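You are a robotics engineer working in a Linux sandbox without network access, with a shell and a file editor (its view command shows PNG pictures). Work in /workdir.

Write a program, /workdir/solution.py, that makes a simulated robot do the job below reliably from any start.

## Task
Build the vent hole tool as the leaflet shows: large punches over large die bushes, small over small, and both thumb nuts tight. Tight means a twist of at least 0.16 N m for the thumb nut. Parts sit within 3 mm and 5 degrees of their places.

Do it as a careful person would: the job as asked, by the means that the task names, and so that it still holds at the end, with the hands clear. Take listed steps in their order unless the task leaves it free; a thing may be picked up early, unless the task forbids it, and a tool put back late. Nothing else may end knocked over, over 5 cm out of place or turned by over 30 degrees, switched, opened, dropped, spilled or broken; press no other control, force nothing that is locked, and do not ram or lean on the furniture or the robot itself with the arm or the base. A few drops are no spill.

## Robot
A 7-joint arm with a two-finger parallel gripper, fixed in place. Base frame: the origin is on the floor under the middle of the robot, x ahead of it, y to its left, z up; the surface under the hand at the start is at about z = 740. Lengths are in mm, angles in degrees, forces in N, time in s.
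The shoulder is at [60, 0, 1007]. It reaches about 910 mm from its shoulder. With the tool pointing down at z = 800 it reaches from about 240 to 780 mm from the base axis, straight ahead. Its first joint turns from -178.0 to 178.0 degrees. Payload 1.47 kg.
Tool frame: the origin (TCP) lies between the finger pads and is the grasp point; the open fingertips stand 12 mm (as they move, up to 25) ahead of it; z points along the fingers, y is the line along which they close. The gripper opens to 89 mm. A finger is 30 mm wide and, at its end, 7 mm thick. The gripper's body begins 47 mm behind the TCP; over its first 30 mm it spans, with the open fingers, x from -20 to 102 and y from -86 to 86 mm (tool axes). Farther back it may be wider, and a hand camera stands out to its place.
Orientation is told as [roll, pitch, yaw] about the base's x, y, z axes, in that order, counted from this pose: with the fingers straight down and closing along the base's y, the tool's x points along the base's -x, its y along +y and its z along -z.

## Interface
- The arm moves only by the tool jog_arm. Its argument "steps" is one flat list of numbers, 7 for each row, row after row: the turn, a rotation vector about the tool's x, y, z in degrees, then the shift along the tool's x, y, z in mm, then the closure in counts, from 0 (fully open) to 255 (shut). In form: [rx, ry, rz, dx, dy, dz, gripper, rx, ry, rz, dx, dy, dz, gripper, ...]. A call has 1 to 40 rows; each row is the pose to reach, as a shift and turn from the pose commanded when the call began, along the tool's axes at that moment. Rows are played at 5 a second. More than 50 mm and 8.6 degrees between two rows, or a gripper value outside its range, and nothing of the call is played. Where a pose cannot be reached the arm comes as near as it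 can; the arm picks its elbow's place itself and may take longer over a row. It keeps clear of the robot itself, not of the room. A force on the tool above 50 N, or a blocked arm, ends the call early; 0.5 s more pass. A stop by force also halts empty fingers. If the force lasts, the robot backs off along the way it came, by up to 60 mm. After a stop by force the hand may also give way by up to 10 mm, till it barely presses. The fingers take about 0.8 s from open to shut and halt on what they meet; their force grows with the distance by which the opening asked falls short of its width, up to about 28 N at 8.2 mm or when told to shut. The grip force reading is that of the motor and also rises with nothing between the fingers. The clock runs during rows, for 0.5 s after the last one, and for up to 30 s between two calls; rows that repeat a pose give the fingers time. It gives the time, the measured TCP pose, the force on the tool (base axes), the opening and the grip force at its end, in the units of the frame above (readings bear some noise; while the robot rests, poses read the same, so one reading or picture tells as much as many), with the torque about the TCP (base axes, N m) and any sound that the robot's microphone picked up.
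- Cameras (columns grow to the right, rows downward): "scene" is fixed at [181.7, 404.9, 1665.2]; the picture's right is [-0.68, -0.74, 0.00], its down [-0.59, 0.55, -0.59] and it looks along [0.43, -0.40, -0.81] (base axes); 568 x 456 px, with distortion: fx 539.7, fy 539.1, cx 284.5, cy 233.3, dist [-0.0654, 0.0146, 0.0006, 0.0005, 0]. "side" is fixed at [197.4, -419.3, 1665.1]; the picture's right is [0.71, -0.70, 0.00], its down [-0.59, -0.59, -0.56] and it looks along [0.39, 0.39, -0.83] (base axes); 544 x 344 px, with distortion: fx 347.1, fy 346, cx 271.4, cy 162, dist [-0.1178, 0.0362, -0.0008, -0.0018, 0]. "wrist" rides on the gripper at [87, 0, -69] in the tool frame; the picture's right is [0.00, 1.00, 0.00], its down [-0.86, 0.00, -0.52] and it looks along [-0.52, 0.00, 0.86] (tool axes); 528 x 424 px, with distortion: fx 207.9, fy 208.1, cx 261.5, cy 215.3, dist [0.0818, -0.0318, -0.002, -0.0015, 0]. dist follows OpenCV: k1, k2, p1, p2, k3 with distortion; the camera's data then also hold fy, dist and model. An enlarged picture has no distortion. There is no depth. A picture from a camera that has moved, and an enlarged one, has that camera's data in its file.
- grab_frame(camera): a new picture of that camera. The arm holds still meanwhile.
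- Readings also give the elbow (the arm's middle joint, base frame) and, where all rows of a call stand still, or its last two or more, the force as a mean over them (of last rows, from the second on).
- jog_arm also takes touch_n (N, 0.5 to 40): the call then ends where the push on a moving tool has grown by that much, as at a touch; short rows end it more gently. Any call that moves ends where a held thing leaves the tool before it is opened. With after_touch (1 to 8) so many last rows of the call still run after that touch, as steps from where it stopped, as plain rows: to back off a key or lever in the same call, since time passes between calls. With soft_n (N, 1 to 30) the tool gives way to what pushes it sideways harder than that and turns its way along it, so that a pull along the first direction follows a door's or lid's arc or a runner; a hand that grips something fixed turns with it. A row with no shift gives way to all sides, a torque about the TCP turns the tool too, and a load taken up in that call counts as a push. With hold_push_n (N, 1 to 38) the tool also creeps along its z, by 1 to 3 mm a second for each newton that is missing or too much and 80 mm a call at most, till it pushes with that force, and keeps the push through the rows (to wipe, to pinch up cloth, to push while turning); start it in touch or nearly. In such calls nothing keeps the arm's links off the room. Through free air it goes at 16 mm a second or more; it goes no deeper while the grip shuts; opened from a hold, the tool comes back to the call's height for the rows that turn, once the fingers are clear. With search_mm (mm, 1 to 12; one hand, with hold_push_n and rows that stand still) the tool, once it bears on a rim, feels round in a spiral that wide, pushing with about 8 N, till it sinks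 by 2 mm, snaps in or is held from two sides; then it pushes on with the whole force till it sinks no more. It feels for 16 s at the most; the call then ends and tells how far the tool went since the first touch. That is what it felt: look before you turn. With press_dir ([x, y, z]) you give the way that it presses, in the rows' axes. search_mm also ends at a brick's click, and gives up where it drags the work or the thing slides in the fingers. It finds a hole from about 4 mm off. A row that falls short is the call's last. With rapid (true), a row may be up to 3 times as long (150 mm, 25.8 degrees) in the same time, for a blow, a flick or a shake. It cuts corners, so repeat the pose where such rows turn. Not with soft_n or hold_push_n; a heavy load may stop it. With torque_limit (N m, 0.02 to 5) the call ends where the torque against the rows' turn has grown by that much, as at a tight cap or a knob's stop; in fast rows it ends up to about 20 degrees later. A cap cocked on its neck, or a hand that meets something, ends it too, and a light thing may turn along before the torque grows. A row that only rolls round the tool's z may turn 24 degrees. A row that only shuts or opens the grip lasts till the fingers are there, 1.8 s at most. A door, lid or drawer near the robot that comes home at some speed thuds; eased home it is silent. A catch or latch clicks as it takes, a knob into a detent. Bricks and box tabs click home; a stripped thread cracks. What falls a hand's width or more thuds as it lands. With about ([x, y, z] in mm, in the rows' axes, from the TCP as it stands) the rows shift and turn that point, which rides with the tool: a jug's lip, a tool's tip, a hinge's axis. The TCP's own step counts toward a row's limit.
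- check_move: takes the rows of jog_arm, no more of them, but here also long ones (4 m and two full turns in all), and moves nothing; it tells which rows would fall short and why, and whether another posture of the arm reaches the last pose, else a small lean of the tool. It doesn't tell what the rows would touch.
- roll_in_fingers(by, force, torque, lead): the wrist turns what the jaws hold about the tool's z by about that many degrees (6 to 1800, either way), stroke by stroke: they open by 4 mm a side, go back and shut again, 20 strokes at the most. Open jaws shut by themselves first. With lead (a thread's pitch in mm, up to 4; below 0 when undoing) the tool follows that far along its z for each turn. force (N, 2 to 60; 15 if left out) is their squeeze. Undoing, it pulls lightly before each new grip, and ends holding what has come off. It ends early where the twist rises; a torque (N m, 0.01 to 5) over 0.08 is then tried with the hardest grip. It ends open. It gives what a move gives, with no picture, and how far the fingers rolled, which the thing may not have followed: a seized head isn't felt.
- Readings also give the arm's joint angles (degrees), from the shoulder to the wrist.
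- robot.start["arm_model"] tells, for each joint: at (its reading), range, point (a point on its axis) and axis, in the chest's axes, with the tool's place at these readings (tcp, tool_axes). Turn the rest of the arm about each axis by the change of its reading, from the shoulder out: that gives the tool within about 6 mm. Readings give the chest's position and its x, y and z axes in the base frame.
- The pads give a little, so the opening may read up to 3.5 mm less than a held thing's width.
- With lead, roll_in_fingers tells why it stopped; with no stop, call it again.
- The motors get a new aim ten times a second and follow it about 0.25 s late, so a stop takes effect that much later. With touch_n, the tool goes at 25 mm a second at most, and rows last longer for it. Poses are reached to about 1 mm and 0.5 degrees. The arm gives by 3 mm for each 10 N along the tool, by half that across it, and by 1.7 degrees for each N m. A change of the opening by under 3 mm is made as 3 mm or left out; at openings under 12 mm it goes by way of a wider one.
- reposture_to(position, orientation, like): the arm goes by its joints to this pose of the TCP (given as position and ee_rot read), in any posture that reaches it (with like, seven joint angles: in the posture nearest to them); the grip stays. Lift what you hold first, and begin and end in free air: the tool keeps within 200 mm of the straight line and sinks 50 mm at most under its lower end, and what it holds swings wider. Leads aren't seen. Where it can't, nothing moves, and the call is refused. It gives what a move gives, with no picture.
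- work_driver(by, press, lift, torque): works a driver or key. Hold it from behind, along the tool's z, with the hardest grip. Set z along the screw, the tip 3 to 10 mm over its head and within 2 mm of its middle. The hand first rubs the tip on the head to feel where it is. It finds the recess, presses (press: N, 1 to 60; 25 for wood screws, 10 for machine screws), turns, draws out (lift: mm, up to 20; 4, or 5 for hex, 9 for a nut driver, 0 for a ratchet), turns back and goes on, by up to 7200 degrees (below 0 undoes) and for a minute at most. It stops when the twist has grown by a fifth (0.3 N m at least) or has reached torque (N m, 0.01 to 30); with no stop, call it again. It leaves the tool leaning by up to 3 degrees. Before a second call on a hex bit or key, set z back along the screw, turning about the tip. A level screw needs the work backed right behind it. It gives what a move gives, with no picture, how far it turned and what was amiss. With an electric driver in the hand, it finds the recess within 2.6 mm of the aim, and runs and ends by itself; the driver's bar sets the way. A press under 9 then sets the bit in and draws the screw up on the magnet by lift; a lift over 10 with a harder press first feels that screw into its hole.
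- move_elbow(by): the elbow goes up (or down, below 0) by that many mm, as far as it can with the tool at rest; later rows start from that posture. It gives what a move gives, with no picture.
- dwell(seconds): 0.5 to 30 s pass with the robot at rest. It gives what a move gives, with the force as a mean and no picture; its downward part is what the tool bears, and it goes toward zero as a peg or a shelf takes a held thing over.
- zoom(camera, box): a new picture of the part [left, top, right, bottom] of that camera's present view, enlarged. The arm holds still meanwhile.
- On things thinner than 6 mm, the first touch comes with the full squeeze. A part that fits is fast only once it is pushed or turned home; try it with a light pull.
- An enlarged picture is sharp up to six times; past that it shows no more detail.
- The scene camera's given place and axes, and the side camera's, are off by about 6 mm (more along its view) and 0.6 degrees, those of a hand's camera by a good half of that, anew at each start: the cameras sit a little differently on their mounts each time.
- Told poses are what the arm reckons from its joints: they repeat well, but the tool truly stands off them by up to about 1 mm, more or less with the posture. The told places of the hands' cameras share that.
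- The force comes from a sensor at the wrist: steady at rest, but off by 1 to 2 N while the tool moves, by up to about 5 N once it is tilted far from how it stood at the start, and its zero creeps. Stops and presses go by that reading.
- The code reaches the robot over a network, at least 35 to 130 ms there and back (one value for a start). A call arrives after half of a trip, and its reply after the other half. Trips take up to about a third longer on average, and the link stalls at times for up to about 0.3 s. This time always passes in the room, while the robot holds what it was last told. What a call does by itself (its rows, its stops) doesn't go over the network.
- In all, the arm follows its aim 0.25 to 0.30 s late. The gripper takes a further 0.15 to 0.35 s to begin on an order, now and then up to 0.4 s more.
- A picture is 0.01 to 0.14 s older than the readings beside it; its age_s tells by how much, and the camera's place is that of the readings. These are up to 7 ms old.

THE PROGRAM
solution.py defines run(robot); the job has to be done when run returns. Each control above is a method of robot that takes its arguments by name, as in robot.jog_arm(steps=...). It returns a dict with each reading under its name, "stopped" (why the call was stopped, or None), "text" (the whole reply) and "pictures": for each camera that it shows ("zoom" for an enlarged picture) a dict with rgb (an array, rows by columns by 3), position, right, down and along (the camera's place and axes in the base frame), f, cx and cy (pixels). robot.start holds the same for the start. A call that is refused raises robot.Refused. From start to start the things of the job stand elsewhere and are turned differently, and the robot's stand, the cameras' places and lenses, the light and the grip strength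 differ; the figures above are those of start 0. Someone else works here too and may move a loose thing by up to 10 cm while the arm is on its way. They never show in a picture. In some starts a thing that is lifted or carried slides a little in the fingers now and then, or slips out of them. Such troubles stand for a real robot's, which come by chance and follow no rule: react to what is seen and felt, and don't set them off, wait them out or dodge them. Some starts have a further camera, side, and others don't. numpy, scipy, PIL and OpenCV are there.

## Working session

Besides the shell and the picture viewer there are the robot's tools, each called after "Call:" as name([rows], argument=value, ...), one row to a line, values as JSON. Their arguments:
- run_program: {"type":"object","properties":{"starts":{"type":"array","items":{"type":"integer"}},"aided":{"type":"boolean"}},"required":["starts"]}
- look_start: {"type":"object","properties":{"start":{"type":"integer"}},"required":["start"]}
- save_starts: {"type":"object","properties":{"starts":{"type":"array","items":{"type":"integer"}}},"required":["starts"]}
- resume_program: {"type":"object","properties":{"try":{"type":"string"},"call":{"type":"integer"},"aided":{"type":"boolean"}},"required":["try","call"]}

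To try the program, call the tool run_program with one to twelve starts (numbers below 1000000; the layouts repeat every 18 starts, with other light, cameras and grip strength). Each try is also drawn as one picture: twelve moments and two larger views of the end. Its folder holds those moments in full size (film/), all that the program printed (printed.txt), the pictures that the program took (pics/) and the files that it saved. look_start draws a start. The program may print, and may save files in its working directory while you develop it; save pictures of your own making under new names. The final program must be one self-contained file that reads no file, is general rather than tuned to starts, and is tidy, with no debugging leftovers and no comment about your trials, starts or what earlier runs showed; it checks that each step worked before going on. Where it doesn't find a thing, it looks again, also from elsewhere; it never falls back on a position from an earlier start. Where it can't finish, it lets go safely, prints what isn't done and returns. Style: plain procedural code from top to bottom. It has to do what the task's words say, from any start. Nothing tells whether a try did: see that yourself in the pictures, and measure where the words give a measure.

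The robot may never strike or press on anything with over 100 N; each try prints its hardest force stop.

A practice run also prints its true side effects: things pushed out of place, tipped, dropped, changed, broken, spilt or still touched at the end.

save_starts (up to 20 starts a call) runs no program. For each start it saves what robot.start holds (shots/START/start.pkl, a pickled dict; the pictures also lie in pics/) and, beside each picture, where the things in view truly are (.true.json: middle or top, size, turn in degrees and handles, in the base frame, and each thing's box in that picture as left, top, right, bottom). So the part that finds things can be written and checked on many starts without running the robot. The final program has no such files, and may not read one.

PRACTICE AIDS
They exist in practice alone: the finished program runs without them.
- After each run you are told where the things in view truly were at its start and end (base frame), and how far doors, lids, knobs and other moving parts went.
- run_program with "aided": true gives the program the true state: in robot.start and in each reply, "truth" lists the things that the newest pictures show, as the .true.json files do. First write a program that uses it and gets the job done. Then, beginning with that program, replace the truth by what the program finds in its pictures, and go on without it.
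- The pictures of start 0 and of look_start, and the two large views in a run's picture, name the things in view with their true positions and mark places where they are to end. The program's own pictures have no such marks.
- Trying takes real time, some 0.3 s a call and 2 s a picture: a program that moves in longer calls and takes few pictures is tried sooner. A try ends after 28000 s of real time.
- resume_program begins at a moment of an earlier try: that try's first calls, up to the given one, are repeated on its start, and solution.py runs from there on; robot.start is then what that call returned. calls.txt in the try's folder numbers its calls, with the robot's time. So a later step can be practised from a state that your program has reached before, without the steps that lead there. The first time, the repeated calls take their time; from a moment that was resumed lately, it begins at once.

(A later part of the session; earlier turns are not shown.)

```bash
cd /workdir; cat src/70_pick.py
```

```text
# ---------------------------------------------------------------- picking up and setting down

PAD_HALF = 15.5
SPARE = 6.0


def pose_with_tips_at(point, yaw, tilt, slide, gap):
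    """The tool pose that puts the fingertips' edge, slide mm from its middle, at a point."""
    return point - tool_axes(yaw, tilt) @ [slide, 0.0, tip_ahead(gap)], yaw, tilt


def lowest_edge(tilt, slide):
    """The least height of that place on the edge, with the fingers' lower corners clear of the table."""
    return 1.7 + (PAD_HALF + np.sign(tilt) * slide) * abs(np.sin(np.radians(tilt)))


def standing_grasps(thing):
    """Ways to take a thing: (cost, fit for assembly, the edge's place, yaw, tilt, slide)."""
    kind, foot, out = thing["kind"], spot(thing), bearing(spot(thing))
    height, grip = height_of(thing), heights_of(kind)[2]
    for turn in np.arange(-157.5, 158.0, 7.5):
        for slide in (0.0,) if kind == "thumb nut" else (0.0, -3.0, 3.0, -6.0, 6.0):
            yield 0.4 * abs(slide) + 0.006 * abs(turn), True, foot + grip * UP, out + turn, 0.0, slide
        for tilt in (0.0, 12.0, 24.0, 34.0, 42.0, 50.0) if abs(turn) < 100 else (0.0,):
            for slide in (-13.0, -9.0, -5.0, 0.0, 5.0, 9.0):
                for overlap in {min(most, height - lowest_edge(tilt, slide)) for most in (14.0, 9.0, 5.0)}:
                    off_middle = abs(slide + 0.5 * overlap * np.sin(np.radians(tilt)))
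                    if overlap > 4.2 and off_middle < 12.0:
                        yield (6.0 + 0.06 * tilt + 0.15 * off_middle + 0.4 * max(10.0 - overlap, 0) + 0.006 * abs(turn), False,
                               foot + (height - overlap) * UP, out + turn, tilt, slide)


def bar_grasps(thing):
    foot, grip = spot(thing), heights_of(thing["kind"])[2]
    for yaw in (thing["yaw"], thing["yaw"] + 180.0):
        for shift in (0.0, -6.0, 6.0):
            yield 0.2 * abs(shift), True, foot + grip * UP + shift * heading(yaw), yaw, 0.0, 0.0
        for tilt in (0.0, 10.0, 20.0, 30.0, 40.0, 48.0, -10.0, -20.0):
            slide = -np.sign(tilt) * min(0.6 * abs(tilt), 13.0)
            for shift in (0.0, -8.0, 8.0, -16.0, 16.0):
                yield (6.0 + 0.1 * abs(tilt) + 0.3 * abs(shift), False,
                       foot + lowest_edge(tilt, slide) * UP + shift * heading(yaw), yaw, tilt, slide)


def lying_grasps(thing):
    """Best of all with the fingers leaning so far toward the foot that the wrist can stand the part up."""
    shape, middle = ROUND[thing["kind"]], spot(thing)
    head = shape.get("head", shape["h"])
    for top in (thing["yaw"],) if "shank" in shape else (thing["yaw"], thing["yaw"] + 180.0):
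        for tilt, yaw in ((55.0, top + 180.0), (-34.0, top)):
            corner = shape["h"] / 2 - min(head, 10.0 if "shank" in shape else 8.0) + (shape["r"] - 1.7) / np.tan(np.radians(abs(tilt)))
            yield 1.0 * (tilt < 0), False, middle + corner * heading(top) + 1.7 * UP, yaw, tilt, -np.sign(tilt) * PAD_HALF
    centre = middle + (shape["h"] - head) / 2 * heading(thing["yaw"])
    for yaw in (thing["yaw"], thing["yaw"] + 180.0):
        for tilt, slide in ((0, 0), (0, -8), (0, 8), (0, -13), (0, 13), (15, -10), (-15, 10), (30, -14), (45, -15)):
            yield 6.0 + 0.05 * abs(tilt) + 0.1 * abs(slide), False, centre + lowest_edge(tilt, slide) * UP, yaw, tilt, slide


def hover_height(thing, pose):
    p, yaw, tilt = pose
    lowest = (p + hand_points(width_of(thing["kind"])) @ tool_axes(yaw, tilt).T)[:, 2].min()
    return max(top_of(thing)[2] + 12.0 - lowest, 20.0)


def in_sight(thing, pose):
    """Whether the camera sees a part from above this grasp."""
    p, yaw, tilt = pose
    eye = p + hover_height(thing, pose) * UP + tool_axes(yaw, tilt) @ MOUNT_AT
    line = np.linspace(eye, top_of(thing), 40)[:-4]
    return thing["kind"] in OBLONG or distance_from([other for other in all_things() if other is not thing], line).min() > 5.0


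def plan_grasp(thing):
    """The best grasp that the arm reaches and the neighbours leave room for: (pose, fit for assembly), or None."""
    width = width_of(thing["kind"])
    points = np.vstack([hand_points(width + SPARE), hand_points(width)])
    solids = solids_near(spot(thing), thing)
    options = bar_grasps(thing) if thing["kind"] in OBLONG else lying_grasps(thing) if thing["lying"] else standing_grasps(thing)
    best, best_score = None, -np.inf
    for cost, final, point, yaw, tilt, slide in sorted(options, key=lambda option: option[0]):
        if 6.0 - cost <= best_score:
            break
        pose = pose_with_tips_at(point, yaw, tilt, slide, width)
        if reachable(*pose) and reachable(pose[0] + 40 * UP, yaw, tilt):
            room = clearance(points, pose[0], tool_axes(yaw, tilt), solids, 6.0)
            if room > 1.5 and room - cost > best_score:
                score = room - cost - 2.5 * (not in_sight(thing, pose))
                if score > best_score:
                    best, best_score = (pose, final), score
                    arm["why"] = "room %.1f cost %.1f turn %.0f tilt %.0f slide %.0f z %.1f %s" % (room, cost, wrap(yaw - bearing(pose[0])), tilt, slide, point[2] - TABLE, final)  #DBG
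    return best


def holding():
    return arm["held"] is not None and not arm["lost"] and arm["reply"]["finger_gap"] > 4.0


def held_pose():
    """Origin and axes of the held part in the base frame."""
    p, axes = told_pose()
    return p + axes @ arm["held"][1], axes @ arm["held"][2]


def view_of_part(robot, kind, origin, axes):
    """An enlarged picture of a part that lies in or just under the hand."""
    if kind in ROUND:
        return take_view(robot, origin + ROUND[kind]["h"] / 2 * axes[:, 2], 4.0)
    return take_view(robot, origin + 55.0 * heading(aimed_pose()[1]), 1.7)


def fit_held(view, reaches, free):
    """The held part's place in the fingers as a picture shows it, how well that is borne out and how far it moved.

    The pads let it shift along the table (0), sink (1) or pitch (2); free names which of these to allow.
    """
    kind, origin, axes = arm["held"]
    p, tool = view["tool"]
    level = tool.T @ heading(yaw_and_tilt(tool)[0])
    pivot = np.array([0.0, 0.0, 20.0])

    def in_hand(values):
        along, up, pitch = np.eye(3)[free].T @ values
        turn = cv2.Rodrigues(np.radians([0.0, pitch, 0.0]))[0]
        return pivot + turn @ (origin - pivot) + along * level + up * tool[2], turn @ axes

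    def place(values):
        moved, turned = in_hand(values)
        return p + tool @ moved, tool @ turned

    values = fit_edges([view], outline_of(kind), place, np.zeros(len(free)), reaches)
    return (kind, *in_hand(values)), support([view], outline_of(kind), *place(values)), values


def note_grip(thing):
    """The place in the fingers of a part that they have just shut on, and so centred."""
    at, axes = told_pose()
    origin, turned = pose_of(thing)
    lean = axes.T @ turned
    lean[1], lean[:, 1] = 0.0, 0.0
    if thing["kind"] in ROUND:
        lean[:, 0] = np.cross([0.0, 1.0, 0.0], lean[:, 2])
    lean[:, 1] = np.cross(lean[:, 2], lean[:, 0])
    arm["held"] = (thing["kind"], axes.T @ (origin - at) * [1.0, 0.0, 1.0], lean / np.linalg.norm(lean, axis=0))
    arm["lost"] = False


def pick_up(robot, thing, pose):
    """Takes a part and lifts it clear of the table. False if it isn't where it was, or isn't held."""
    p, yaw, tilt = pose
    kind = thing["kind"]
    if thing["lying"] and "shank" not in ROUND[kind]:
        thing["yaw"] += 180.0 * (heading(thing["yaw"]) @ tool_axes(yaw, tilt)[:, 2] > 0)
    above = hover_height(thing, pose)
    arm["grip"] = counts(width_of(kind) + SPARE)
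    if travel(robot, p + above * UP, yaw, tilt):
        return False
    if in_sight(thing, pose):
        arm["tag"] = "hover " + kind  #DBG
        seen = refine([view_of_part(robot, kind, *pose_of(thing))], dict(thing), (6.0, 1.0, 0.5))
        offset = spot(seen) - spot(thing)
        dbg(" hover", arm["why"], offset, "yaw %.1f s%.2f" % (seen["yaw"] - thing["yaw"], seen["support"]))  #DBG
        if seen["support"] < 0.28 or np.linalg.norm(offset) > 3.0:
            return False
        thing.update(x=thing["x"] + 0.6 * offset[0], y=thing["y"] + 0.6 * offset[1])
        p = p + 0.6 * offset
    if move(robot, p + 5.0 * UP, yaw, tilt, 4.5, touch_n=4.0) or lower_to(robot, p[2], 2.5, touch_n=4.0):
        dbg(" touched on the way down", told_pose()[0] - p, arm["reply"]["ft_force"])  #DBG
        if told_pose()[0][2] > p[2] + 2.0:
            rise_by(robot, above)
            return False
    set_gap(robot, ROUND.get(kind, {}).get("grip", 0.0))
    note_grip(thing)
    if abs(arm["reply"]["finger_gap"] + 1.2 - width_of(kind)) > 3.0:
        dbg(" missed, gap", arm["reply"]["finger_gap"])  #DBG
        let_go(robot, above)
        return False
    arm["tag"] = "taken " + kind  #DBG
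    held, borne_out, values = fit_held(view_of_part(robot, kind, *held_pose()), (1.5, 0.8, 0.4), [0])
    dbg(" taken gap %.1f" % arm["reply"]["finger_gap"], "err", told_pose()[0] - p, values, "s%.2f" % borne_out)  #DBG
    if borne_out > 0.3:
        arm["held"] = held
    world["loose"] = [other for other in world["loose"] if other is not thing]
    rise_by(robot, 30.0, 12.0)
    return holding()


def let_go(robot, rise):
    set_gap(robot, max(width_of(arm["held"][0]), arm["reply"]["finger_gap"]) + SPARE)
    hold_still(robot, 1)
    arm["held"] = None
    rise_by(robot, rise, 12.0)


def has_slid(robot):
    """Looks at the held part and, if it has slid in the fingers, notes where to."""
    arm["tag"] = "held " + arm["held"][0]  #DBG
    view = view_of_part(robot, arm["held"][0], *held_pose())
    sunk = fit_held(view, (8.0, 2.0, 1.0, 0.5), [1])
    moved = fit_held(view, (8.0, 2.0, 1.0, 0.5, 0.4), [0, 1, 2])
    now, borne_out, values = moved if moved[1] > sunk[1] + 0.1 else sunk
    dbg(" held", sunk[2], "s%.2f" % sunk[1], moved[2], "s%.2f gap %.1f" % (moved[1], arm["reply"]["finger_gap"]))  #DBG
    if borne_out > 0.3 and np.abs(values).max() > 1.0:
        dbg(" SLID", values)  #DBG
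        arm["held"] = now
        return True
    return False


def standing_tilt():
    """The tilt of the hand at which the held part is upright."""
    axes = arm["held"][2]
    return np.degrees(np.arctan2(axes[0, 2], -axes[2, 2]))


def pose_to_stand(foot, yaw):
    """The tool pose in which the held part stands upright with its foot at a point."""
    return foot - tool_axes(yaw, standing_tilt()) @ arm["held"][1], yaw, standing_tilt()


def pose_to_put(place, yaw):
    """The tool pose that stands the held part at a place or, if the wrist can't tilt so far, lays it there.

    Also gives the thing as it will then rest.
    """
    kind, origin, axes = arm["held"]
    tilt = standing_tilt()
    if -39.0 < tilt < 63.0:
        thing = new_thing(kind, *place[:2], yaw + 180.0 * (axes[0, 0] < 0))
    else:
        thing = new_thing(kind, *place[:2], yaw + 180.0 * (tilt < 0), True)
        tilt -= np.sign(tilt) * np.degrees(np.arccos(pose_of(thing)[1][2, 2]))
    p = pose_of(thing)[0] - tool_axes(yaw, tilt) @ origin
    lowest = (p + hand_points(width_of(kind)) @ tool_axes(yaw, tilt).T)[:, 2].min()
    return (p + max(TABLE - lowest, 0.0) * UP, yaw, tilt), thing


def free_place():
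    """A clear piece of table from which the held part is easily taken again: (place, yaw of the hand)."""
    kind = arm["held"][0]
    seen = cv2.convexHull(np.float32(world["on_table"]))
    places = np.array([polar(r, angle, TABLE) for r in np.arange(330.0, 661.0, 15.0) for angle in np.arange(-60.0, 70.0, 2.0)])
    places = places[[cv2.pointPolygonTest(seen, (float(x), float(y)), True) > -20.0 for x, y, _ in places]]
    length = np.linspace(-95.0, 95.0, 9) if kind in OBLONG else np.zeros(1)
    options = []
    for turn in (0.0, 30.0, -30.0, 60.0, -60.0, 90.0, -90.0, 135.0, -135.0):
        yaws = np.array([bearing(place) + turn for place in places])
        line = places[:, None] + length[:, None] * np.array([heading(yaw) for yaw in yaws])[:, None]
        room = distance_from(all_things(), line + 3 * UP).min(1) - width_of(kind) / 2
        score = np.minimum(room, 45.0) - 0.03 * np.linalg.norm(places - arm["aim"][0], axis=1) - 0.02 * abs(turn)
        options += zip(score, places, yaws)
    options.sort(key=lambda option: -option[0])
    points = np.vstack([hand_points(width_of(kind) + SPARE), held_points()])
    for wanted, count in ((8.0, 600), (2.0, len(options))):
        for _, place, yaw in options[:count]:
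            (p, _, tilt), thing = pose_to_put(place, yaw)
            if reachable(p, yaw, tilt) and clearance(points, p, tool_axes(yaw, tilt), solids_near(p)) > wanted:
                grasp = plan_grasp(thing)
                if wanted < 8.0 or grasp and (abs(grasp[0][2] - 10.0) > 40.0 if thing["lying"] else grasp[1]):
                    return place, yaw
    return options[0][1:]


def set_down(robot):
    """Puts the held part on the table, lets go and notes it among the loose things."""
    place, yaw = free_place()
    for _ in range(3):
        (p, yaw, tilt), thing = pose_to_put(place, yaw)
        if travel(robot, p + 25.0 * UP, yaw, tilt) or not holding() or not has_slid(robot):
            break
    if holding():
        lower_to(robot, p[2] + 8.0, 6.0, touch_n=4.0) or lower_to(robot, p[2] - 5.0, 1.5, touch_n=3.0)
        dbg(" set down", brief(thing), told_pose()[0] - p)  #DBG
        world["loose"].append(dict(thing, support=1.0))
    else:
        world["known"] = False
    let_go(robot, 35.0)


def drag_closer(robot, bar):
    """Hooks the open fingertips behind a bar that lies too far off to be gripped, and draws it in."""
    gap = 55.0
    out = bar["yaw"] + 90.0 + 180.0 * (heading(bar["yaw"] + 90.0) @ heading(bearing(spot(bar))) < 0)
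    hand, solids = hand_points(gap), solids_near(spot(bar), bar, 400.0)
    half = solids_of(bar)[0][2]
    body = box_points(-half, half, 7.0) + half[2] * UP
    options = []
    for tilt in (20.0, 28.0, 36.0, 44.0):
        behind = half[1] + 8.0 * np.tan(np.radians(tilt))
        for shift in (0.0, -15.0, 15.0):
            corner = spot(bar) + (behind + 5.0) * heading(out) + shift * heading(bar["yaw"]) + 2.5 * UP
            p = pose_with_tips_at(corner, out, tilt, -PAD_HALF, gap)[0]
            for veer in (0.0, -15.0, 15.0) if reachable(p, out, tilt) and reachable(p + 30 * UP, out, tilt) else ():
                way, far = -heading(out + veer), 0.0
                while (radius(spot(bar) + far * way) > 685.0 and far < 200.0
                       and clearance(hand, p + far * way, tool_axes(out, tilt), solids) > 3.0
                       and clearance(body, spot(bar) + (far + 5.0) * way, yawed(bar["yaw"]), solids) > 5.0):
                    far += 5.0
                gain = radius(spot(bar)) - radius(spot(bar) + far * way)
                options.append((gain - 0.2 * tilt - 0.5 * abs(shift) - abs(veer), far, tilt, p, way))
    _, far, tilt, p, way = max(options, key=lambda option: option[0], default=(0, 0, 0, 0, 0))
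    dbg(" drag", far, tilt, way)  #DBG
    arm["grip"] = counts(gap)
    if far < 15.0 or travel(robot, p + 30.0 * UP, out, tilt):
        return False
    if not lower_to(robot, p[2], 3.0, touch_n=4.0):
        move(robot, p + (far + 5.0) * way, out, tilt, 5.0, touch_n=15.0)
        moved = spot(bar) + max((told_pose()[0] - p) @ way - 5.0, 0.0) * way
        bar.update(x=moved[0], y=moved[1])
        move(robot, aimed_pose()[0] - 3.0 * way, out, tilt)
    rise_by(robot, 30.0)
    return True
```

```bash
cd /workdir; cat src/80_build.py; cat dev/wrap.py; cat build.py
```

```text
# ---------------------------------------------------------------- building

def job_steps():
    """The parts in the leaflet's order, each at its place on the base."""
    base = world["base"]
    posts = (-POST, POST)
    parts = ([(size + " die bush", x) for x, size in SEATS] + [("brass spacer", x) for x in posts] + [("punch guide", 0.0)]
             + [(size + " spring sleeve", x) for x, size in SEATS] + [(size + " punch", x) for x, size in SEATS]
             + [("striker bar", 0.0)] + [("buffer ring", x) for x in posts] + [("thumb nut", x) for x in posts])
    return [new_thing(kind, *(spot(base) + x * heading(base["yaw"]))[:2], base["yaw"], z=TABLE + heights_of(kind)[0])
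            for kind, x in parts]


def plan_fitting(seat):
    """How to turn the hand for this seat, and how far above it the hand has to stop: (yaw, height), or None."""
    kind, _, axes = arm["held"]
    width = width_of(kind)
    if kind == "punch guide":
        yaws = [seat["yaw"] + (0.0 if axes[0, 0] > 0 else 180.0)]
    else:
        yaws = seat["yaw"] + np.arange(0.0, 360.0, 7.5 if kind in ROUND else 180.0)
    points = np.vstack([hand_points(width + SPARE), hand_points(width)])
    solids = solids_near(spot(seat))
    for height in np.arange(0.0, 20.0, 2.0) if kind == "brass spacer" else (0.0, 1.5):
        options = []
        for yaw in yaws:
            p, _, tilt = pose_to_stand(spot(seat) + height * UP, yaw)
            if reachable(p, yaw, tilt) and abs(tilt) < 10.0:
                tool = tool_axes(yaw, tilt)
                room = clearance(points, p, tool, solids, 5.0)
                beside = clearance(points, p + 4.0 * UP, tool, solids, 8.0)
                if room > (2.0 if kind == "brass spacer" else 0.3):
                    sight = np.linspace(p + tool @ MOUNT_AT, p + tool @ [20.0, 0.0, 5.0], 20) + 20.0 * UP
                    hidden = max(14.0 - distance_from([world["base"]], sight).min(), 0.0) if heights_of(kind)[1] < POST_TIP else 0.0
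                    options.append((room + beside - hidden - 0.01 * abs(wrap(yaw - bearing(p))), yaw))
        if options:
            return max(options)[1], height
    return None


def work_in(robot, seat, goal):
    """Lowers the held part until its foot is at the goal's height; where it catches, it is tried a little aside."""
    kind = seat["kind"]
    entry = TABLE + heights_of(kind)[1]
    tolerance = 1.0 if "sleeve" in kind else 2.0
    beyond = 0.0 if kind == "brass spacer" else 3.0
    middle, yaw, tilt = aimed_pose()
    asides = [None, None] + [size * heading(yaw + angle) for size, angles in ((1.0, (0, 180, 90, 270)), (1.8, (45, 225, 135, 315)))
                             for angle in angles]
    for attempt, aside in enumerate(asides):
        if aside is not None:
            inside = held_pose()[0][2] < entry - 3.0
            rise_by(robot, 2.5)
            move(robot, at_height(middle, arm["aim"][0][2]) + aside * (0.6 if inside else 1.0), yaw, tilt)
        left = held_pose()[0][2] - goal
        lower_to(robot, arm["aim"][0][2] - left - beyond, 3.5 if entry == TABLE + POST_TIP and left > 20.0 else 1.5,
                 touch_n=(6.0 if attempt == 0 else 9.0) + 4.0 * (kind in OBLONG))
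        dbg("  down", attempt, held_pose()[0] - at_height(spot(seat), goal), arm["reply"]["ft_force"])  #DBG
        if not holding() or held_pose()[0][2] - goal < tolerance:
            return holding()
    return False


def line_up(robot, seat):
    """Brings the held part to just over where it enters. Returns the height that its foot can reach, or None."""
    entry = at_height(spot(seat), TABLE + heights_of(seat["kind"])[1])
    for _ in range(3):
        plan = plan_fitting(seat)
        if plan is None: dbg("  no fitting plan", standing_tilt())  #DBG
        if plan is None or travel(robot, *pose_to_stand(entry + 12.0 * UP, plan[0])) or not holding():
            return None
        if not has_slid(robot):
            lower_to(robot, arm["aim"][0][2] - 9.0, 3.0, touch_n=5.0)
            dbg("  lined up", held_pose()[0] - entry, "yaw %.0f" % wrap(plan[0] - seat["yaw"]), plan[1], "j3 %.0f" % arm["reply"]["joint angles"][2])  #DBG
            return seat["z"] + plan[1] + THREAD_TRAVEL * (seat["kind"] == "thumb nut")
    return None


def is_seated(robot, seat):
    """Looks at a seat from where the hand is and, if that leaves doubt, from farther off."""
    arm["tag"] = "seated " + seat["kind"]  #DBG
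    for turn in (None, -45.0, 45.0):
        view = view_of_part(robot, seat["kind"], *pose_of(seat)) if turn is None else view_from_above(robot, seat, 9.0, turn)
        seen = refine([view], dict(seat), (6.0, 1.0, 0.5))
        dbg(" seated", turn, spot(seen) - spot(seat), "s%.2f" % seen["support"])  #DBG
        if seen["support"] > 0.35 and np.linalg.norm(spot(seen) - spot(seat)) < 2.0:
            return True
    return False


def tighten(robot):
    """Runs the nut between the fingers down its thread until the twist, tried twice, is enough."""
    stops = 0
    for _ in range(7):
        reply = take_reply(robot.roll_in_fingers(by=1800, force=15, torque=TIGHT, lead=PITCH))
        dbg("  roll", reply.get("fingers rolled"), reply.get("strokes"), reply["stopped"], reply["position"], reply["ft_force"], reply["text"][-60:].replace("\n", " | "))  #DBG
        stops = stops + 1 if "torque asked for" in (reply["stopped"] or "") else 0
        if stops == 2:
            return True
    return False


def fit_part(robot, seat):
    """Puts the held part on its seat, lets go and checks it."""
    entry = TABLE + heights_of(seat["kind"])[1]
    for _ in range(2):
        goal = line_up(robot, seat)
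        if goal is None:
            return False
        fitted = work_in(robot, seat, goal)
        rise = max(entry + 12.0 - held_pose()[0][2], 25.0)
        if fitted:
            fitted = seat["kind"] != "thumb nut" or tighten(robot)
            let_go(robot, rise + THREAD_TRAVEL * (seat["kind"] == "thumb nut"))
            return is_seated(robot, seat) and fitted
        rise_by(robot, rise, 6.0)
    return False


def make_room(robot, thing):
    """Moves a part that can't be gripped where it is, or else its nearest neighbour."""
    if thing["kind"] in OBLONG and radius(spot(thing)) > 700.0 and drag_closer(robot, thing):
        return
    for other in sorted(world["loose"], key=lambda other: distance_from([thing], spot(other)))[:4]:
        grasp = other is not thing and look_closely(robot, other) and plan_grasp(other)
        if grasp and pick_up(robot, other, grasp[0]):
            set_down(robot)
            return
    world["known"] = False


def candidates(kind):
    """The loose things that may be of a kind, the likeliest first."""
    likely = [thing for thing in world["loose"] if thing["kinds"].get(kind, 0.0) > max(thing["kinds"].values()) - 0.15]
    return sorted(likely, key=lambda thing: (thing["kind"] != kind, 0.2 * thing["lying"] - thing["support"]))


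def do_step(robot, seat):
    """One try at a step: find the part, take it and fit it."""
    kind = seat["kind"]
    if abs(arm["reply"]["joint angles"][2]) > 75.0:
        angle = bearing(arm["aim"][0])
        travel(robot, polar(500.0, angle, 1065.0), angle, 21.0)
        stand_upright(robot, angle)
        dbg(" upright", arm["reply"]["joint angles"])  #DBG
    if not world["known"] or not candidates(kind):
        take_stock(look_over_table(robot))
    blocked = None
    for thing in candidates(kind):
        sure = thing["support"] > 0.55
        if not look_closely(robot, thing):
            world["loose"] = [other for other in world["loose"] if other is not thing]
            if sure:
                break
        elif thing["kind"] == kind:
            grasp = plan_grasp(thing)
            if grasp is None:
                dbg(" no grasp")  #DBG
                blocked = thing
                continue
            if pick_up(robot, thing, grasp[0]) and grasp[1] and fit_part(robot, seat):
                return True
            if holding():
                set_down(robot)
            else:
                arm["held"], world["known"] = None, False
            return False
    if blocked:
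        make_room(robot, blocked)
    else:
        world["known"] = False
    return False


def build(robot):
    """Returns the steps that are left undone."""
    steps = job_steps()
    world["on_table"] = [spot(thing)[:2] for thing in all_things() if thing["support"] > 0.55]
    for number, seat in enumerate(steps):
        if number < len(world["built"]): continue  #DBG
        dbg("STEP", number, seat["kind"], "call", robot.count)  #DBG
        pickle.dump((arm, world), open("state%02d.pkl" % number, "wb"))  #DBG
        if not any(do_step(robot, seat) for _ in range(8)):
            return [step["kind"] for step in steps[number:]]
        world["built"].append(seat)
    return []


def run(robot):
    arm.update(lens=robot.start["pictures"]["wrist"], grip=0.0, held=None, lost=False, mount=np.zeros(6))
    world.update(fixed=[], built=[], loose=[], surveys=0, known=False)
    take_reply(robot.start)
    stand_upright(robot, -40.0)
    undone = build(robot) if learn_table(robot) else ["everything: the base was not found"]
    if undone:
        print("Not done:", ", ".join(undone))
    travel(robot, *raised(aimed_pose(), 1000.0))
RESUME = None
class Counted:
    def __init__(self, robot, count=0):
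        self.robot, self.count, self.start, self.Refused = robot, count, robot.start, robot.Refused
    def __getattr__(self, name):
        def call(**k):
            self.count += 1
            return getattr(self.robot, name)(**k)
        return call
_run = run
def run(robot):
    robot = Counted(robot)
    try:
        if RESUME:
            a, w = pickle.load(open(RESUME, "rb")); arm.update(a); world.update(w); take_reply(robot.start)
            if "resumed" in globals(): resumed(robot)
            else: print("undone", build(robot))
        else:
            _run(robot)
    except Exception:
        dbg(traceback.format_exc()); print("EXC", traceback.format_exc()[-300:])
    for l in LOG: l["rgb"] = cv2.imencode(".png", l["rgb"])[1]
    pickle.dump(LOG, open("log.pkl", "wb"))
    print("built", len(world["built"]), "surveys", world["surveys"], "t", arm["reply"]["time"])
import sys,glob
# usage: build.py [--final] [experiment.py]
final='--final' in sys.argv
extra=[a for a in sys.argv[1:] if not a.startswith('--')]
txt=''.join(open(f).read() for f in sorted(glob.glob('/workdir/src/*.py')))
if final: txt=''.join(l for l in txt.splitlines(True) if '#DBG' not in l)
open('/workdir/dev/sol.py','w').write(txt)
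for e in extra: txt+='\n\n'+open(e).read()
compile(txt,'solution.py','exec')
open('/workdir/solution.py','w').write(txt)
```

```bash
cd /workdir; cat dev/lg.sh dev/lv.py dev/t6.py dev/t7.py dev/v5.py dev/ed.py; ls dev; ls runs | tail -20; nproc; free -g
```

```text
#!/bin/bash
# lg.sh run from to [filter-out]
sed 's/stopped in row [0-9]*: the force on the tool changed by as much as was asked; the commanded pose now lies on the row.s line, as far along as the tool got/TOUCH/; s/np.float64//g; s/out of reach, approached as far as the arm can//' /workdir/runs/$1/dbg.txt | awk -v a=${2:-0} -v b=${3:-99999} '{ if ($1+0>0) t=$1+0; if (t>=a && t<=b) print }' | grep -v "${4:-oblong\|leaflet \[\|steer\|stock}" | cut -c1-${W:-210}
import sys,pickle,numpy as np,cv2
from show import sheet
def load(run):
    L=pickle.load(open(f'/workdir/runs/{run}/log.pkl','rb'))
    for l in L:
        if l['rgb'].ndim<3: l['rgb']=cv2.imdecode(l['rgb'],1)
    return L
def bright(im,g=0.7): return (255*(im/255)**g).astype(np.uint8)
def at(L,t): return min(L,key=lambda l:abs(l['time']-t))
if __name__=='__main__':
    # lv.py run:t1,t2 run:t ... [cols] [scale]
    ims=[];lab=[];o=[]
    for a in sys.argv[1:]:
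        if ':' not in a: o.append(float(a)); continue
        r,ts=a.split(':');L=load(r)
        for t in ts.split(','):
            l=at(L,float(t));ims.append(bright(l['rgb']));lab.append('%s %.0f %s'%(r[4:],l['time'],l['tag']))
    sheet(ims,'/workdir/pics/a.png',int(o[0]) if o else 4,o[1] if len(o)>1 else 0.75,lab)
import sol,sys; from sol import *
from lv import load
sol.dbg=lambda *a:print(*a)
run,step,t0,t1=sys.argv[1],int(sys.argv[2]),float(sys.argv[3]),float(sys.argv[4])
a,w=pickle.load(open(f'../runs/{run}/state%02d.pkl'%step,'rb')); arm.update(a); world.update(w)
V=[v for v in load(run) if t0<v['time']<t1 and v['tag']=='survey']; print(len(V))
t=time.time(); sol.dbg=lambda *a:None; take_stock(V); print(time.time()-t)
for x in world['loose']: print(brief(x),{k:round(float(v),2) for k,v in x['kinds'].items()})
# dry run of planning with a fake robot
import sol,sys; from sol import *
a,w=pickle.load(open('../runs/010_start4/state12.pkl','rb')); arm.update(a); world.update(w); arm.update(exact=True,lost=False)
sol.dbg=lambda *a:print(*a)
world['loose']=[t for t in world['loose'] if np.hypot(t['x']-467,t['y']-46)>10]
def settle(pose):
    p,yaw,tilt=pose; A=tool_axes(yaw,tilt); arm['aim']=(p,A)
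    arm['reply']=dict(arm['reply'],position=list(p),ee_rot=list(Rotation.from_matrix(A@FINGERS_DOWN).as_euler('xyz',degrees=True)))
for kind in ('large punch','small die bush','brass spacer','small punch'):
  for x,y in ((473,50),(760,-160),(380,-300)):
    for yaw in (0,73,180,250):
        th=new_thing(kind,x,y,yaw,True); out=[]; t=time.time()
        for k in range(4):
            g=plan_grasp(th)
            if not g: out.append('NONE'); break
            out.append('tilt%d'%g[0][2]+('F' if g[1] else ''))
            if g[1]: break
            if th['lying'] and 'shank' not in ROUND[kind]: th["yaw"] += 180.0 * (heading(th["yaw"]) @ tool_axes(*g[0][1:])[:, 2] > 0)
            settle(g[0]); note_grip(th)
            pose,th=pose_to_put(*free_place())
            settle(pose); o,A=held_pose()
            out.append('put(tilt%d drop%.1f dA%.2f %s)'%(pose[2],o[2]-pose_of(th)[0][2],np.linalg.norm(A[:,2]-pose_of(th)[1][:,2]),'L' if th['lying'] else 'U'))
            arm['held']=None
        print(kind,x,y,yaw,*out,'%.1fs'%(time.time()-t))
import sol; from sol import *
from lv import load,bright,at
from t4 import overlay
from show import sheet
ims=[]
for run,step,t,th in (('013_start13',13,487.4,new_thing('small punch',564.2,-152.4,222,True)),('013_start33',3,189.2,new_thing('large die bush',731,171.4,45,True))):
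    a,w=pickle.load(open(f'../runs/{run}/state%02d.pkl'%step,'rb')); arm.update(a); world.update(w)
    v=at(load(run),t)
    ims.append(overlay(v,outline_of(th['kind']),*pose_of(th),2)[150:700,250:800])
sheet(ims,'../pics/a.png',3,1)
def sub(f,a,b,n=1):
    f='/workdir/src/'+f; s=open(f).read(); assert a in s,(f,a); open(f,'w').write(s.replace(a,b,n))
def cut(f,start,end,new):
    f='/workdir/src/'+f; s=open(f).read(); i=s.index(start); j=s.index(end,i) if end else len(s); open(f,'w').write(s[:i]+new+s[j:])
__pycache__
cal1.pkl
cal4.pkl
e_ins.py
e_servo.py
e_survey.py
ed.py
he0.pkl
lg.sh
lib0.py
lv.py
m1.py
m2.py
m3.py
m4.py
m5.py
meas.py
show.py
sol.py
t1.py
t2.py
t3.py
t4.py
t5.py
t6.py
t7.py
v1.py
v2.py
v3.py
v4.py
v5.py
wrap.py
010_start1
010_start10
010_start3
010_start4
010_start5
010_start7
011_start3
012_start1
013_start11
013_start12
013_start13
013_start14
013_start16
013_start17
013_start18
013_start22
013_start26
013_start33
013_start6
013_start9
2
               total        used        free      shared  buff/cache   available
Mem:               3           0           3           0           0           3
Swap:              0           0           0
```

```bash
cd /workdir; grep -n -i "left the tool\|SLID\|missed" runs/013_*/dbg.txt | cut -c1-170 | head -80
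```

```text
runs/013_start11/dbg.txt:11:  68.4  hover room 3.6 cost 2.9 turn 74 tilt 0 slide -6 z 14.0 True [ 0.56 -0.17  0.  ] yaw 0.0 s0.86
runs/013_start11/dbg.txt:19:  91.4  hover room 6.0 cost 2.4 turn 0 tilt 0 slide 6 z 14.0 True [-5.   -3.92  0.  ] yaw 0.0 s0.00
runs/013_start11/dbg.txt:25: 125.5  hover room 6.0 cost 0.0 turn 0 tilt 0 slide 0 z 14.0 True [0.5  0.38 0.  ] yaw 0.0 s0.72
runs/013_start11/dbg.txt:33: 150.0  hover room 6.0 cost 1.2 turn 0 tilt 0 slide 3 z 14.0 True [-0.06  0.04  0.  ] yaw 0.0 s0.82
runs/013_start11/dbg.txt:41: 173.7  hover room 6.0 cost 0.0 turn 0 tilt 0 slide 0 z 14.0 True [-0.06  0.04  0.  ] yaw 0.0 s0.75
runs/013_start11/dbg.txt:49: 199.8  hover room 6.0 cost 0.0 turn 0 tilt 0 slide 0 z 6.0 True [ 0.23 -0.04  0.  ] yaw 0.0 s0.84
runs/013_start11/dbg.txt:57: 225.8  hover room 6.0 cost 0.0 turn 0 tilt 0 slide 0 z 6.0 True [-0.22 -0.34  0.  ] yaw 0.0 s0.82
runs/013_start11/dbg.txt:65: 253.3  hover room 6.0 cost 0.0 turn -134 tilt 0 slide 0 z 2.5 True [0.22 0.43 0.  ] yaw 0.1 s0.75
runs/013_start11/dbg.txt:73: 285.7  hover room 6.0 cost 0.4 turn -68 tilt 0 slide 0 z 8.0 True [0.02 0.26 0.  ] yaw 0.0 s0.81
runs/013_start11/dbg.txt:81: 310.3  hover room 6.0 cost 0.0 turn 0 tilt 0 slide 0 z 8.0 True [-0.05 -0.21  0.  ] yaw 0.0 s0.79
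runs/013_start11/dbg.txt:89: 333.0  hover room 6.0 cost 0.0 turn 0 tilt 0 slide 0 z 8.0 True [-0.04  0.12  0.  ] yaw 0.0 s0.74
runs/013_start11/dbg.txt:97: 356.7  hover room 6.0 cost 6.9 turn 0 tilt 12 slide 0 z 8.0 False [0.   0.08 0.  ] yaw 0.0 s0.86
runs/013_start11/dbg.txt:102: 376.2  hover room 6.0 cost 0.0 turn 0 tilt 0 slide 0 z 8.0 True [-0.02 -0.21  0.  ] yaw 0.0 s0.79
runs/013_start11/dbg.txt:110: 398.3  hover room 6.0 cost 6.9 turn 0 tilt 12 slide 0 z 27.0 False [ 0.21 -0.27  0.  ] yaw 0.0 s0.66
runs/013_start11/dbg.txt:115: 418.2  hover room 6.0 cost 0.0 turn 0 tilt 0 slide 0 z 32.5 True [ 0.06 -0.03  0.  ] yaw 0.0 s0.78
runs/013_start11/dbg.txt:123: 444.8  hover room 6.0 cost 0.0 turn 0 tilt 0 slide 0 z 32.5 True [ 0.42 -0.97  0.  ] yaw 0.0 s0.84
runs/013_start11/dbg.txt:131: 471.3  hover room 6.0 cost 0.0 turn 0 tilt 0 slide 0 z 32.5 True [ 0.13 -0.13  0.  ] yaw 0.0 s0.63
runs/013_start11/dbg.txt:139: 496.5  hover room 6.0 cost 0.0 turn 0 tilt 0 slide 0 z 32.5 True [ 0.46 -0.6   0.  ] yaw 0.0 s0.77
runs/013_start11/dbg.txt:150: 526.2  hover room 5.8 cost 1.2 turn -7 tilt 0 slide -3 z 2.0 True [-0.66  0.05  0.  ] yaw 0.0 s0.35
runs/013_start11/dbg.txt:153: 532.9  SLID [-3.83 -4.15 -1.06]
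runs/013_start11/dbg.txt:160: 548.8  hover room 6.0 cost 0.0 turn 0 tilt 0 slide 0 z 2.0 True [-0.11  0.09  0.  ] yaw 0.0 s0.66
runs/013_start11/dbg.txt:163: 555.4  SLID [-2.11 -2.33 -0.27]
runs/013_start11/dbg.txt:170: 572.1  hover room 6.0 cost 0.0 turn 0 tilt 0 slide 0 z 2.0 True [-0.12 -0.06  0.  ] yaw 0.0 s0.64
runs/013_start11/dbg.txt:173: 578.8  SLID [-1.84 -2.07  0.15]
runs/013_start11/dbg.txt:180: 594.5  hover room 6.0 cost 0.0 turn 0 tilt 0 slide 0 z 2.0 True [-0.15  0.02  0.  ] yaw 0.0 s0.67
runs/013_start11/dbg.txt:183: 601.2  SLID [-1.83 -2.07 -0.28]
runs/013_start11/dbg.txt:190: 617.1  hover room 6.0 cost 0.0 turn 0 tilt 0 slide 0 z 2.0 True [0.39 0.35 0.  ] yaw 0.0 s0.70
runs/013_start11/dbg.txt:193: 623.7  SLID [-1.5  -1.67  0.22]
runs/013_start11/dbg.txt:200: 639.6  hover room 6.0 cost 0.0 turn 0 tilt 0 slide 0 z 2.0 True [ 0.52 -0.01  0.  ] yaw 0.0 s0.68
runs/013_start11/dbg.txt:203: 646.2  SLID [-0.93 -0.95  1.71]
runs/013_start11/dbg.txt:210: 663.0  hover room 6.0 cost 0.0 turn 0 tilt 0 slide 0 z 2.0 True [ 0.16 -0.43  0.  ] yaw 0.0 s0.68
runs/013_start11/dbg.txt:213: 669.5  SLID [-1.66 -1.87  0.52]
runs/013_start11/dbg.txt:220: 685.2  hover room 6.0 cost 0.0 turn 0 tilt 0 slide 0 z 2.0 True [-0.18  0.21  0.  ] yaw 0.0 s0.64
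runs/013_start12/dbg.txt:11:  68.8  hover room 6.0 cost 0.0 turn 0 tilt 0 slide 0 z 14.0 True [0.66 0.39 0.  ] yaw 0.0 s0.75
runs/013_start12/dbg.txt:19:  95.3  hover room 6.0 cost 0.0 turn 0 tilt 0 slide 0 z 14.0 True [0.38 0.17 0.  ] yaw 0.0 s0.76
runs/013_start12/dbg.txt:27: 122.3  hover room 6.0 cost 0.0 turn 0 tilt 0 slide 0 z 14.0 True [0.84 0.22 0.  ] yaw 0.0 s0.76
runs/013_start12/dbg.txt:35: 148.5  hover room 6.0 cost 0.0 turn 0 tilt 0 slide 0 z 14.0 True [0.47 0.11 0.  ] yaw 0.0 s0.76
runs/013_start12/dbg.txt:43: 178.5  hover room 6.0 cost 0.0 turn 0 tilt 0 slide 0 z 6.0 True [0.14 0.38 0.  ] yaw 0.0 s0.86
runs/013_start12/dbg.txt:51: 206.6  hover room 6.0 cost 0.0 turn 0 tilt 0 slide 0 z 6.0 True [-0.01  0.24  0.  ] yaw 0.0 s0.85
runs/013_start12/dbg.txt:59: 232.8  hover room 6.0 cost 0.0 turn 61 tilt 0 slide 0 z 2.5 True [-0.12  0.8   0.  ] yaw 0.1 s0.74
runs/013_start12/dbg.txt:67: 262.1  hover room 6.0 cost 0.0 turn 0 tilt 0 slide 0 z 8.0 True [0.64 0.31 0.  ] yaw 0.0 s0.77
runs/013_start12/dbg.txt:75: 290.1  hover room 6.0 cost 0.0 turn 0 tilt 0 slide 0 z 8.0 True [0.55 0.42 0.  ] yaw 0.0 s0.83
runs/013_start12/dbg.txt:83: 316.3  hover room 6.0 cost 6.9 turn 0 tilt 12 slide 0 z 8.0 False [ 0.06 -0.27  0.  ] yaw 0.0 s0.82
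runs/013_start12/dbg.txt:88: 337.3  hover room 6.0 cost 0.0 turn 0 tilt 0 slide 0 z 8.0 True [ 0.7  -0.01  0.  ] yaw 0.0 s0.81
runs/013_start12/dbg.txt:96: 365.3  hover room 6.0 cost 7.8 turn 0 tilt 24 slide -5 z 8.0 False [0.04 0.31 0.  ] yaw 0.0 s0.88
runs/013_start12/dbg.txt:101: 387.0  hover room 6.0 cost 0.0 turn 0 tilt 0 slide 0 z 8.0 True [0.39 0.09 0.  ] yaw 0.0 s0.81
runs/013_start12/dbg.txt:109: 412.6  hover room 6.0 cost 0.0 turn 0 tilt 0 slide 0 z 32.5 True [ 0.06 -0.39  0.  ] yaw 0.0 s0.84
runs/013_start12/dbg.txt:117: 440.9  hover room 6.0 cost 0.0 turn 0 tilt 0 slide 0 z 32.5 True [ 0.51 -0.17  0.  ] yaw 0.0 s0.69
runs/013_start12/dbg.txt:125: 468.4  hover room 6.0 cost 0.2 turn -30 tilt 0 slide 0 z 32.5 True [ 0.55 -0.3   0.  ] yaw 0.0 s0.79
runs/013_start12/dbg.txt:133: 497.2  hover room 6.0 cost 6.9 turn 0 tilt 12 slide 0 z 27.0 False [0.33 0.71 0.  ] yaw 0.0 s0.80
runs/013_start12/dbg.txt:138: 518.8  hover room 6.0 cost 0.0 turn 0 tilt 0 slide 0 z 32.5 True [0.31 0.11 0.  ] yaw 0.0 s0.68
runs/013_start12/dbg.txt:146: 550.0  hover room 6.0 cost 7.0 turn -107 tilt -10 slide 6 z 3.3 False [-0.28 -0.05  0.  ] yaw 0.2 s0.87
runs/013_start12/dbg.txt:149: 560.5  SLID [-1.99]
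runs/013_start12/dbg.txt:153: 575.5  hover room 6.0 cost 0.0 turn -0 tilt 0 slide 0 z 2.0 True [0.13 0.53 0.  ] yaw 0.0 s0.92
runs/013_start12/dbg.txt:156: 588.2  SLID [-2.82]
runs/013_start12/dbg.txt:163: 604.2  hover room 6.0 cost 0.0 turn -8 tilt 0 slide 0 z 2.0 True [0.18 0.44 0.  ] yaw 0.0 s0.53
runs/013_start12/dbg.txt:166: 613.3  SLID [-2.14 -2.07  0.98]
runs/013_start12/dbg.txt:173: 627.0  hover room 6.0 cost 0.1 turn -22 tilt 0 slide 0 z 2.0 True [ 0.02 -0.57  0.  ] yaw 0.0 s0.63
runs/013_start12/dbg.txt:176: 636.9  SLID [-1.27 -1.34  1.2 ]
runs/013_start12/dbg.txt:183: 651.5  hover room 5.8 cost 7.3 turn 0 tilt 0 slide -9 z 1.7 False [0.15 0.09 0.  ] yaw 0.0 s0.82
runs/013_start12/dbg.txt:188: 672.7  hover room 6.0 cost 0.0 turn 0 tilt 0 slide 0 z 3.0 True [ 0.16 -0.26  0.  ] yaw 0.0 s0.84
runs/013_start12/dbg.txt:200: 871.1  hover room 6.0 cost 0.0 turn 0 tilt 0 slide 0 z 3.0 True [ 0.68 -0.18  0.  ] yaw 0.0 s0.80
runs/013_start13/dbg.txt:11:  71.3  hover room 6.0 cost 0.0 turn 0 tilt 0 slide 0 z 14.0 True [ 0.4  -0.07  0.  ] yaw 0.0 s0.72
runs/013_start13/dbg.txt:19:  96.6  hover room 6.0 cost 0.0 turn 0 tilt 0 slide 0 z 14.0 True [-0.01 -0.22  0.  ] yaw 0.0 s0.75
runs/013_start13/dbg.txt:27: 120.6  hover room 5.2 cost 0.1 turn -15 tilt 0 slide 0 z 14.0 True [ 0.63 -0.4   0.  ] yaw 0.0 s0.71
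runs/013_start13/dbg.txt:35: 149.3  hover room 6.0 cost 0.0 turn 0 tilt 0 slide 0 z 14.0 True [-0.35 -0.06  0.  ] yaw 0.0 s0.78
runs/013_start13/dbg.txt:43: 178.5  hover room 4.0 cost 0.4 turn -68 tilt 0 slide 0 z 6.0 True [-0.07  0.12  0.  ] yaw 0.0 s0.82
runs/013_start13/dbg.txt:51: 206.5  hover room 6.0 cost 0.2 turn 38 tilt 0 slide 0 z 6.0 True [-0.17  0.2   0.  ] yaw 0.0 s0.81
runs/013_start13/dbg.txt:54: 215.6  SLID [-2.24]
runs/013_start13/dbg.txt:61: 234.4  hover room 6.0 cost 0.0 turn 53 tilt 0 slide 0 z 2.5 True [-0.12  0.76  0.  ] yaw 0.1 s0.74
runs/013_start13/dbg.txt:69: 262.7  hover room 6.0 cost 0.0 turn 0 tilt 0 slide 0 z 8.0 True [-0.08 -0.    0.  ] yaw 0.0 s0.73
runs/013_start13/dbg.txt:77: 289.1  hover room 6.0 cost 0.0 turn 0 tilt 0 slide 0 z 8.0 True [ 0.48 -0.23  0.  ] yaw 0.0 s0.76
runs/013_start13/dbg.txt:85: 313.6  hover room 6.0 cost 0.0 turn 0 tilt 0 slide 0 z 8.0 True [-0.09  0.02  0.  ] yaw 0.0 s0.75
runs/013_start13/dbg.txt:93: 339.6  hover room 6.0 cost 0.2 turn -30 tilt 0 slide 0 z 8.0 True [0.12 0.07 0.  ] yaw 0.0 s0.76
runs/013_start13/dbg.txt:101: 361.9  hover room 6.0 cost 0.0 turn 0 tilt 0 slide 0 z 32.5 True [0.34 0.05 0.  ] yaw 0.0 s0.67
runs/013_start13/dbg.txt:110: 394.5  hover room 6.0 cost 0.0 turn 0 tilt 0 slide 0 z 32.5 True [ 0.16 -0.37  0.  ] yaw 0.0 s0.79
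runs/013_start13/dbg.txt:118: 421.5  hover room 6.0 cost 6.9 turn 0 tilt 12 slide 0 z 27.0 False [0.26 0.09 0.  ] yaw 0.0 s0.74
runs/013_start13/dbg.txt:123: 441.6  hover room 6.0 cost 0.0 turn 0 tilt 0 slide 0 z 32.5 True [-0.12  0.22  0.  ] yaw 0.0 s0.78
runs/013_start13/dbg.txt:125: 451.9    stop: stopped in row 18: the held thing left the tool; the commanded pose is now the measured one [  2.97 -79.97  73.4 ] [0.6, -0.3
runs/013_start13/dbg.txt:126: 451.9    sound: None 1, 0.0], [-0.0001, 1.0, 0.0], [0.0, 0.0, 1.0]] | heard: thud | stopped in row 18: the held thing left the tool; the com
```

```bash
cd /workdir; grep "left the tool; " runs/01[03]_*/dbg.txt | grep "stop:" | cut -c1-75,130-190; grep -c "SLID" runs/013_*/dbg.txt; W=200 dev/lg.sh 013_start6 0 99999 | tail -60 | head -45
```

```text
runs/010_start4/dbg.txt: 497.6    stop: stopped in row 5: the held thing lee [-66.84  43.46  -8.9 ] [0.2, 0.6, -0.3] []
runs/010_start5/dbg.txt: 201.7    stop: stopped in row 5: the held thing lee [-0.95 -0.14  0.05] [0.3, -0.4, 0.3] []
runs/013_start13/dbg.txt: 451.9    stop: stopped in row 18: the held thing one [  2.97 -79.97  73.4 ] [0.6, -0.3, 1.0]
runs/013_start17/dbg.txt: 161.4    stop: stopped in row 10: the held thing one [-92.84  57.56  17.5 ] [-0.3, -0.1, 0.2]
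runs/013_start17/dbg.txt: 669.5    stop: stopped in row 1: the held thing lne [0.71 0.09 1.4 ] [0.4, 0.2, 0.2]
runs/013_start33/dbg.txt: 103.1    stop: stopped in row 4: the held thing lne [121.54 104.79  17.  ] [-0.2, -0.4, -0.1]
runs/013_start6/dbg.txt: 132.5    stop: stopped in row 30: the held thing lne [-0.77  0.26  0.2 ] [-0.2, -0.2, 0.0]
runs/013_start11/dbg.txt:7
runs/013_start12/dbg.txt:4
runs/013_start13/dbg.txt:1
runs/013_start14/dbg.txt:4
runs/013_start16/dbg.txt:7
runs/013_start17/dbg.txt:7
runs/013_start18/dbg.txt:1
runs/013_start22/dbg.txt:2
runs/013_start26/dbg.txt:2
runs/013_start33/dbg.txt:0
runs/013_start6/dbg.txt:0
runs/013_start9/dbg.txt:4
  41.3 base base 560.3,99.0,739.8 y89.9 s0.64 [ 2.7   0.8  -1.76 -0.01 -0.11  0.05]
  41.3 STEP 0 small die bush call 37
  67.2  look small die bush 549.8,276.5,740.0 y0.0 s0.74 -> ['small die bush 549.6,276.7,740.0 y0.0 s0.81', 'small punch 551.9,277.3,740.0 y0.0 s0.72']
  69.3  hover room 6.0 cost 0.0 turn 0 tilt 0 slide 0 z 14.0 True [0.09 0.01 0.  ] yaw 0.0 s0.77
  73.5  taken gap 15.6 err [0.18 0.04 0.29] [0.22] s0.84
  80.0  held [-0.01] s0.85 [-0.14 -0.15 -0.06] s0.85 gap 15.6
  81.5   lined up [0.16 0.61 2.7 ] yaw 0 0.0 j3 -4
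  84.8   down 0 [ 0.26  0.21 -0.2 ] [-0.4, -0.2, 0.3]
  88.3  seated None [0.47 0.18 0.  ] s0.77
  88.3 STEP 1 large die bush call 54
  92.1  look large die bush 505.7,207.2,740.0 y0.0 s0.56 -> ['large die bush 505.5,207.3,740.0 y0.0 s0.80', 'buffer ring 504.0,206.8,740.0 y0.0 s0.58']
  94.5  hover room 6.0 cost 0.2 turn -38 tilt 0 slide 0 z 14.0 True [0.23 0.21 0.  ] yaw 0.0 s0.70
  98.8  taken gap 20.8 err [ 0.37 -0.19  0.12] [-0.03] s0.83
 104.0  held [-0.01] s0.90 [-0.31 -0.34 -0.  ] s0.90 gap 20.8
 105.4   lined up [0.16 0.19 3.  ] yaw -30 0.0 j3 17
 108.9   down 0 [ 0.46 -0.11 -0.2 ] [-0.4, -0.1, 0.5]
 112.4  seated None [ 0.74 -0.3   0.  ] s0.77
 112.4 STEP 2 small die bush call 72
 117.5  look small die bush 485.9,540.1,740.0 y0.0 s0.72 -> ['small die bush 486.3,540.1,740.0 y0.0 s0.82', 'small punch 488.2,541.4,740.0 y0.0 s0.70']
 119.5  hover room 6.0 cost 0.0 turn 0 tilt 0 slide 0 z 14.0 True [-0.27  0.73  0.  ] yaw 0.0 s0.78
 123.8  taken gap 15.6 err [-0.22 -0.3  -0.11] [0.09] s0.86
 132.5    stop: stopped in row 30: the held thing left the tool; the commanded pose is now the measured one [-0.77  0.26  0.2 ] [-0.2, -0.2, 0.0]
 134.2    stop: stopped in row 6: the force on the tool passed its limit at 50 N (the readings are from after the stop); the commanded pose is now the measured one [ 237.48 -349.36 -212.6 ] [2.2, -1.2
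 134.2    travel short 2.900301319561473 905.0 (array([529.5, 148.2, 852.4]), (-64.90973699389173), (3.7016247059428977)) (array([ 434.42,  401.51, 1065.  ]), (47.0), 21.0)
 171.8  look small die bush 550.3,726.0,740.0 y0.3 LYING s0.51 -> ['small die bush 557.7,731.6,740.0 y-0.2 LYING s0.16', 'small die bush 554.2,715.6,740.0 y180.0 LYING s0.14']
 209.3  look small die bush 545.6,726.9,740.0 y179.5 LYING s0.47 -> ['small die bush 547.9,731.4,740.0 y179.9 LYING s0.15', 'small die bush 552.1,731.4,740.0 y359.9 LYING s0.15']
 242.5  look large die bush 416.0,305.4,740.0 y0.0 s0.57 -> ['large die bush 415.7,305.5,740.0 y0.0 s0.79', 'buffer ring 414.4,304.7,740.0 y0.0 s0.58']
 276.5  look large die bush 415.7,305.3,740.0 y0.0 s0.60 -> ['large die bush 415.7,305.2,740.0 y0.0 s0.79', 'buffer ring 414.4,304.4,740.0 y0.0 s0.58']
 337.9  look large die bush 415.8,305.1,740.0 y0.0 s0.60 -> ['large die bush 415.6,305.5,740.0 y0.0 s0.78', 'buffer ring 414.3,304.7,740.0 y0.0 s0.59']
 373.6  look small die bush 546.1,726.8,740.0 y178.9 LYING s0.47 -> ['small die bush 554.4,731.4,740.0 y179.9 LYING s0.16', 'small die bush 554.8,731.4,740.0 y359.9 LYING s0.04']
 377.3  look large die bush 416.1,305.3,740.0 y0.0 s0.55 -> ['large die bush 416.2,305.4,740.0 y0.0 s0.78', 'buffer ring 415.0,304.6,740.0 y0.0 s0.60']
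```

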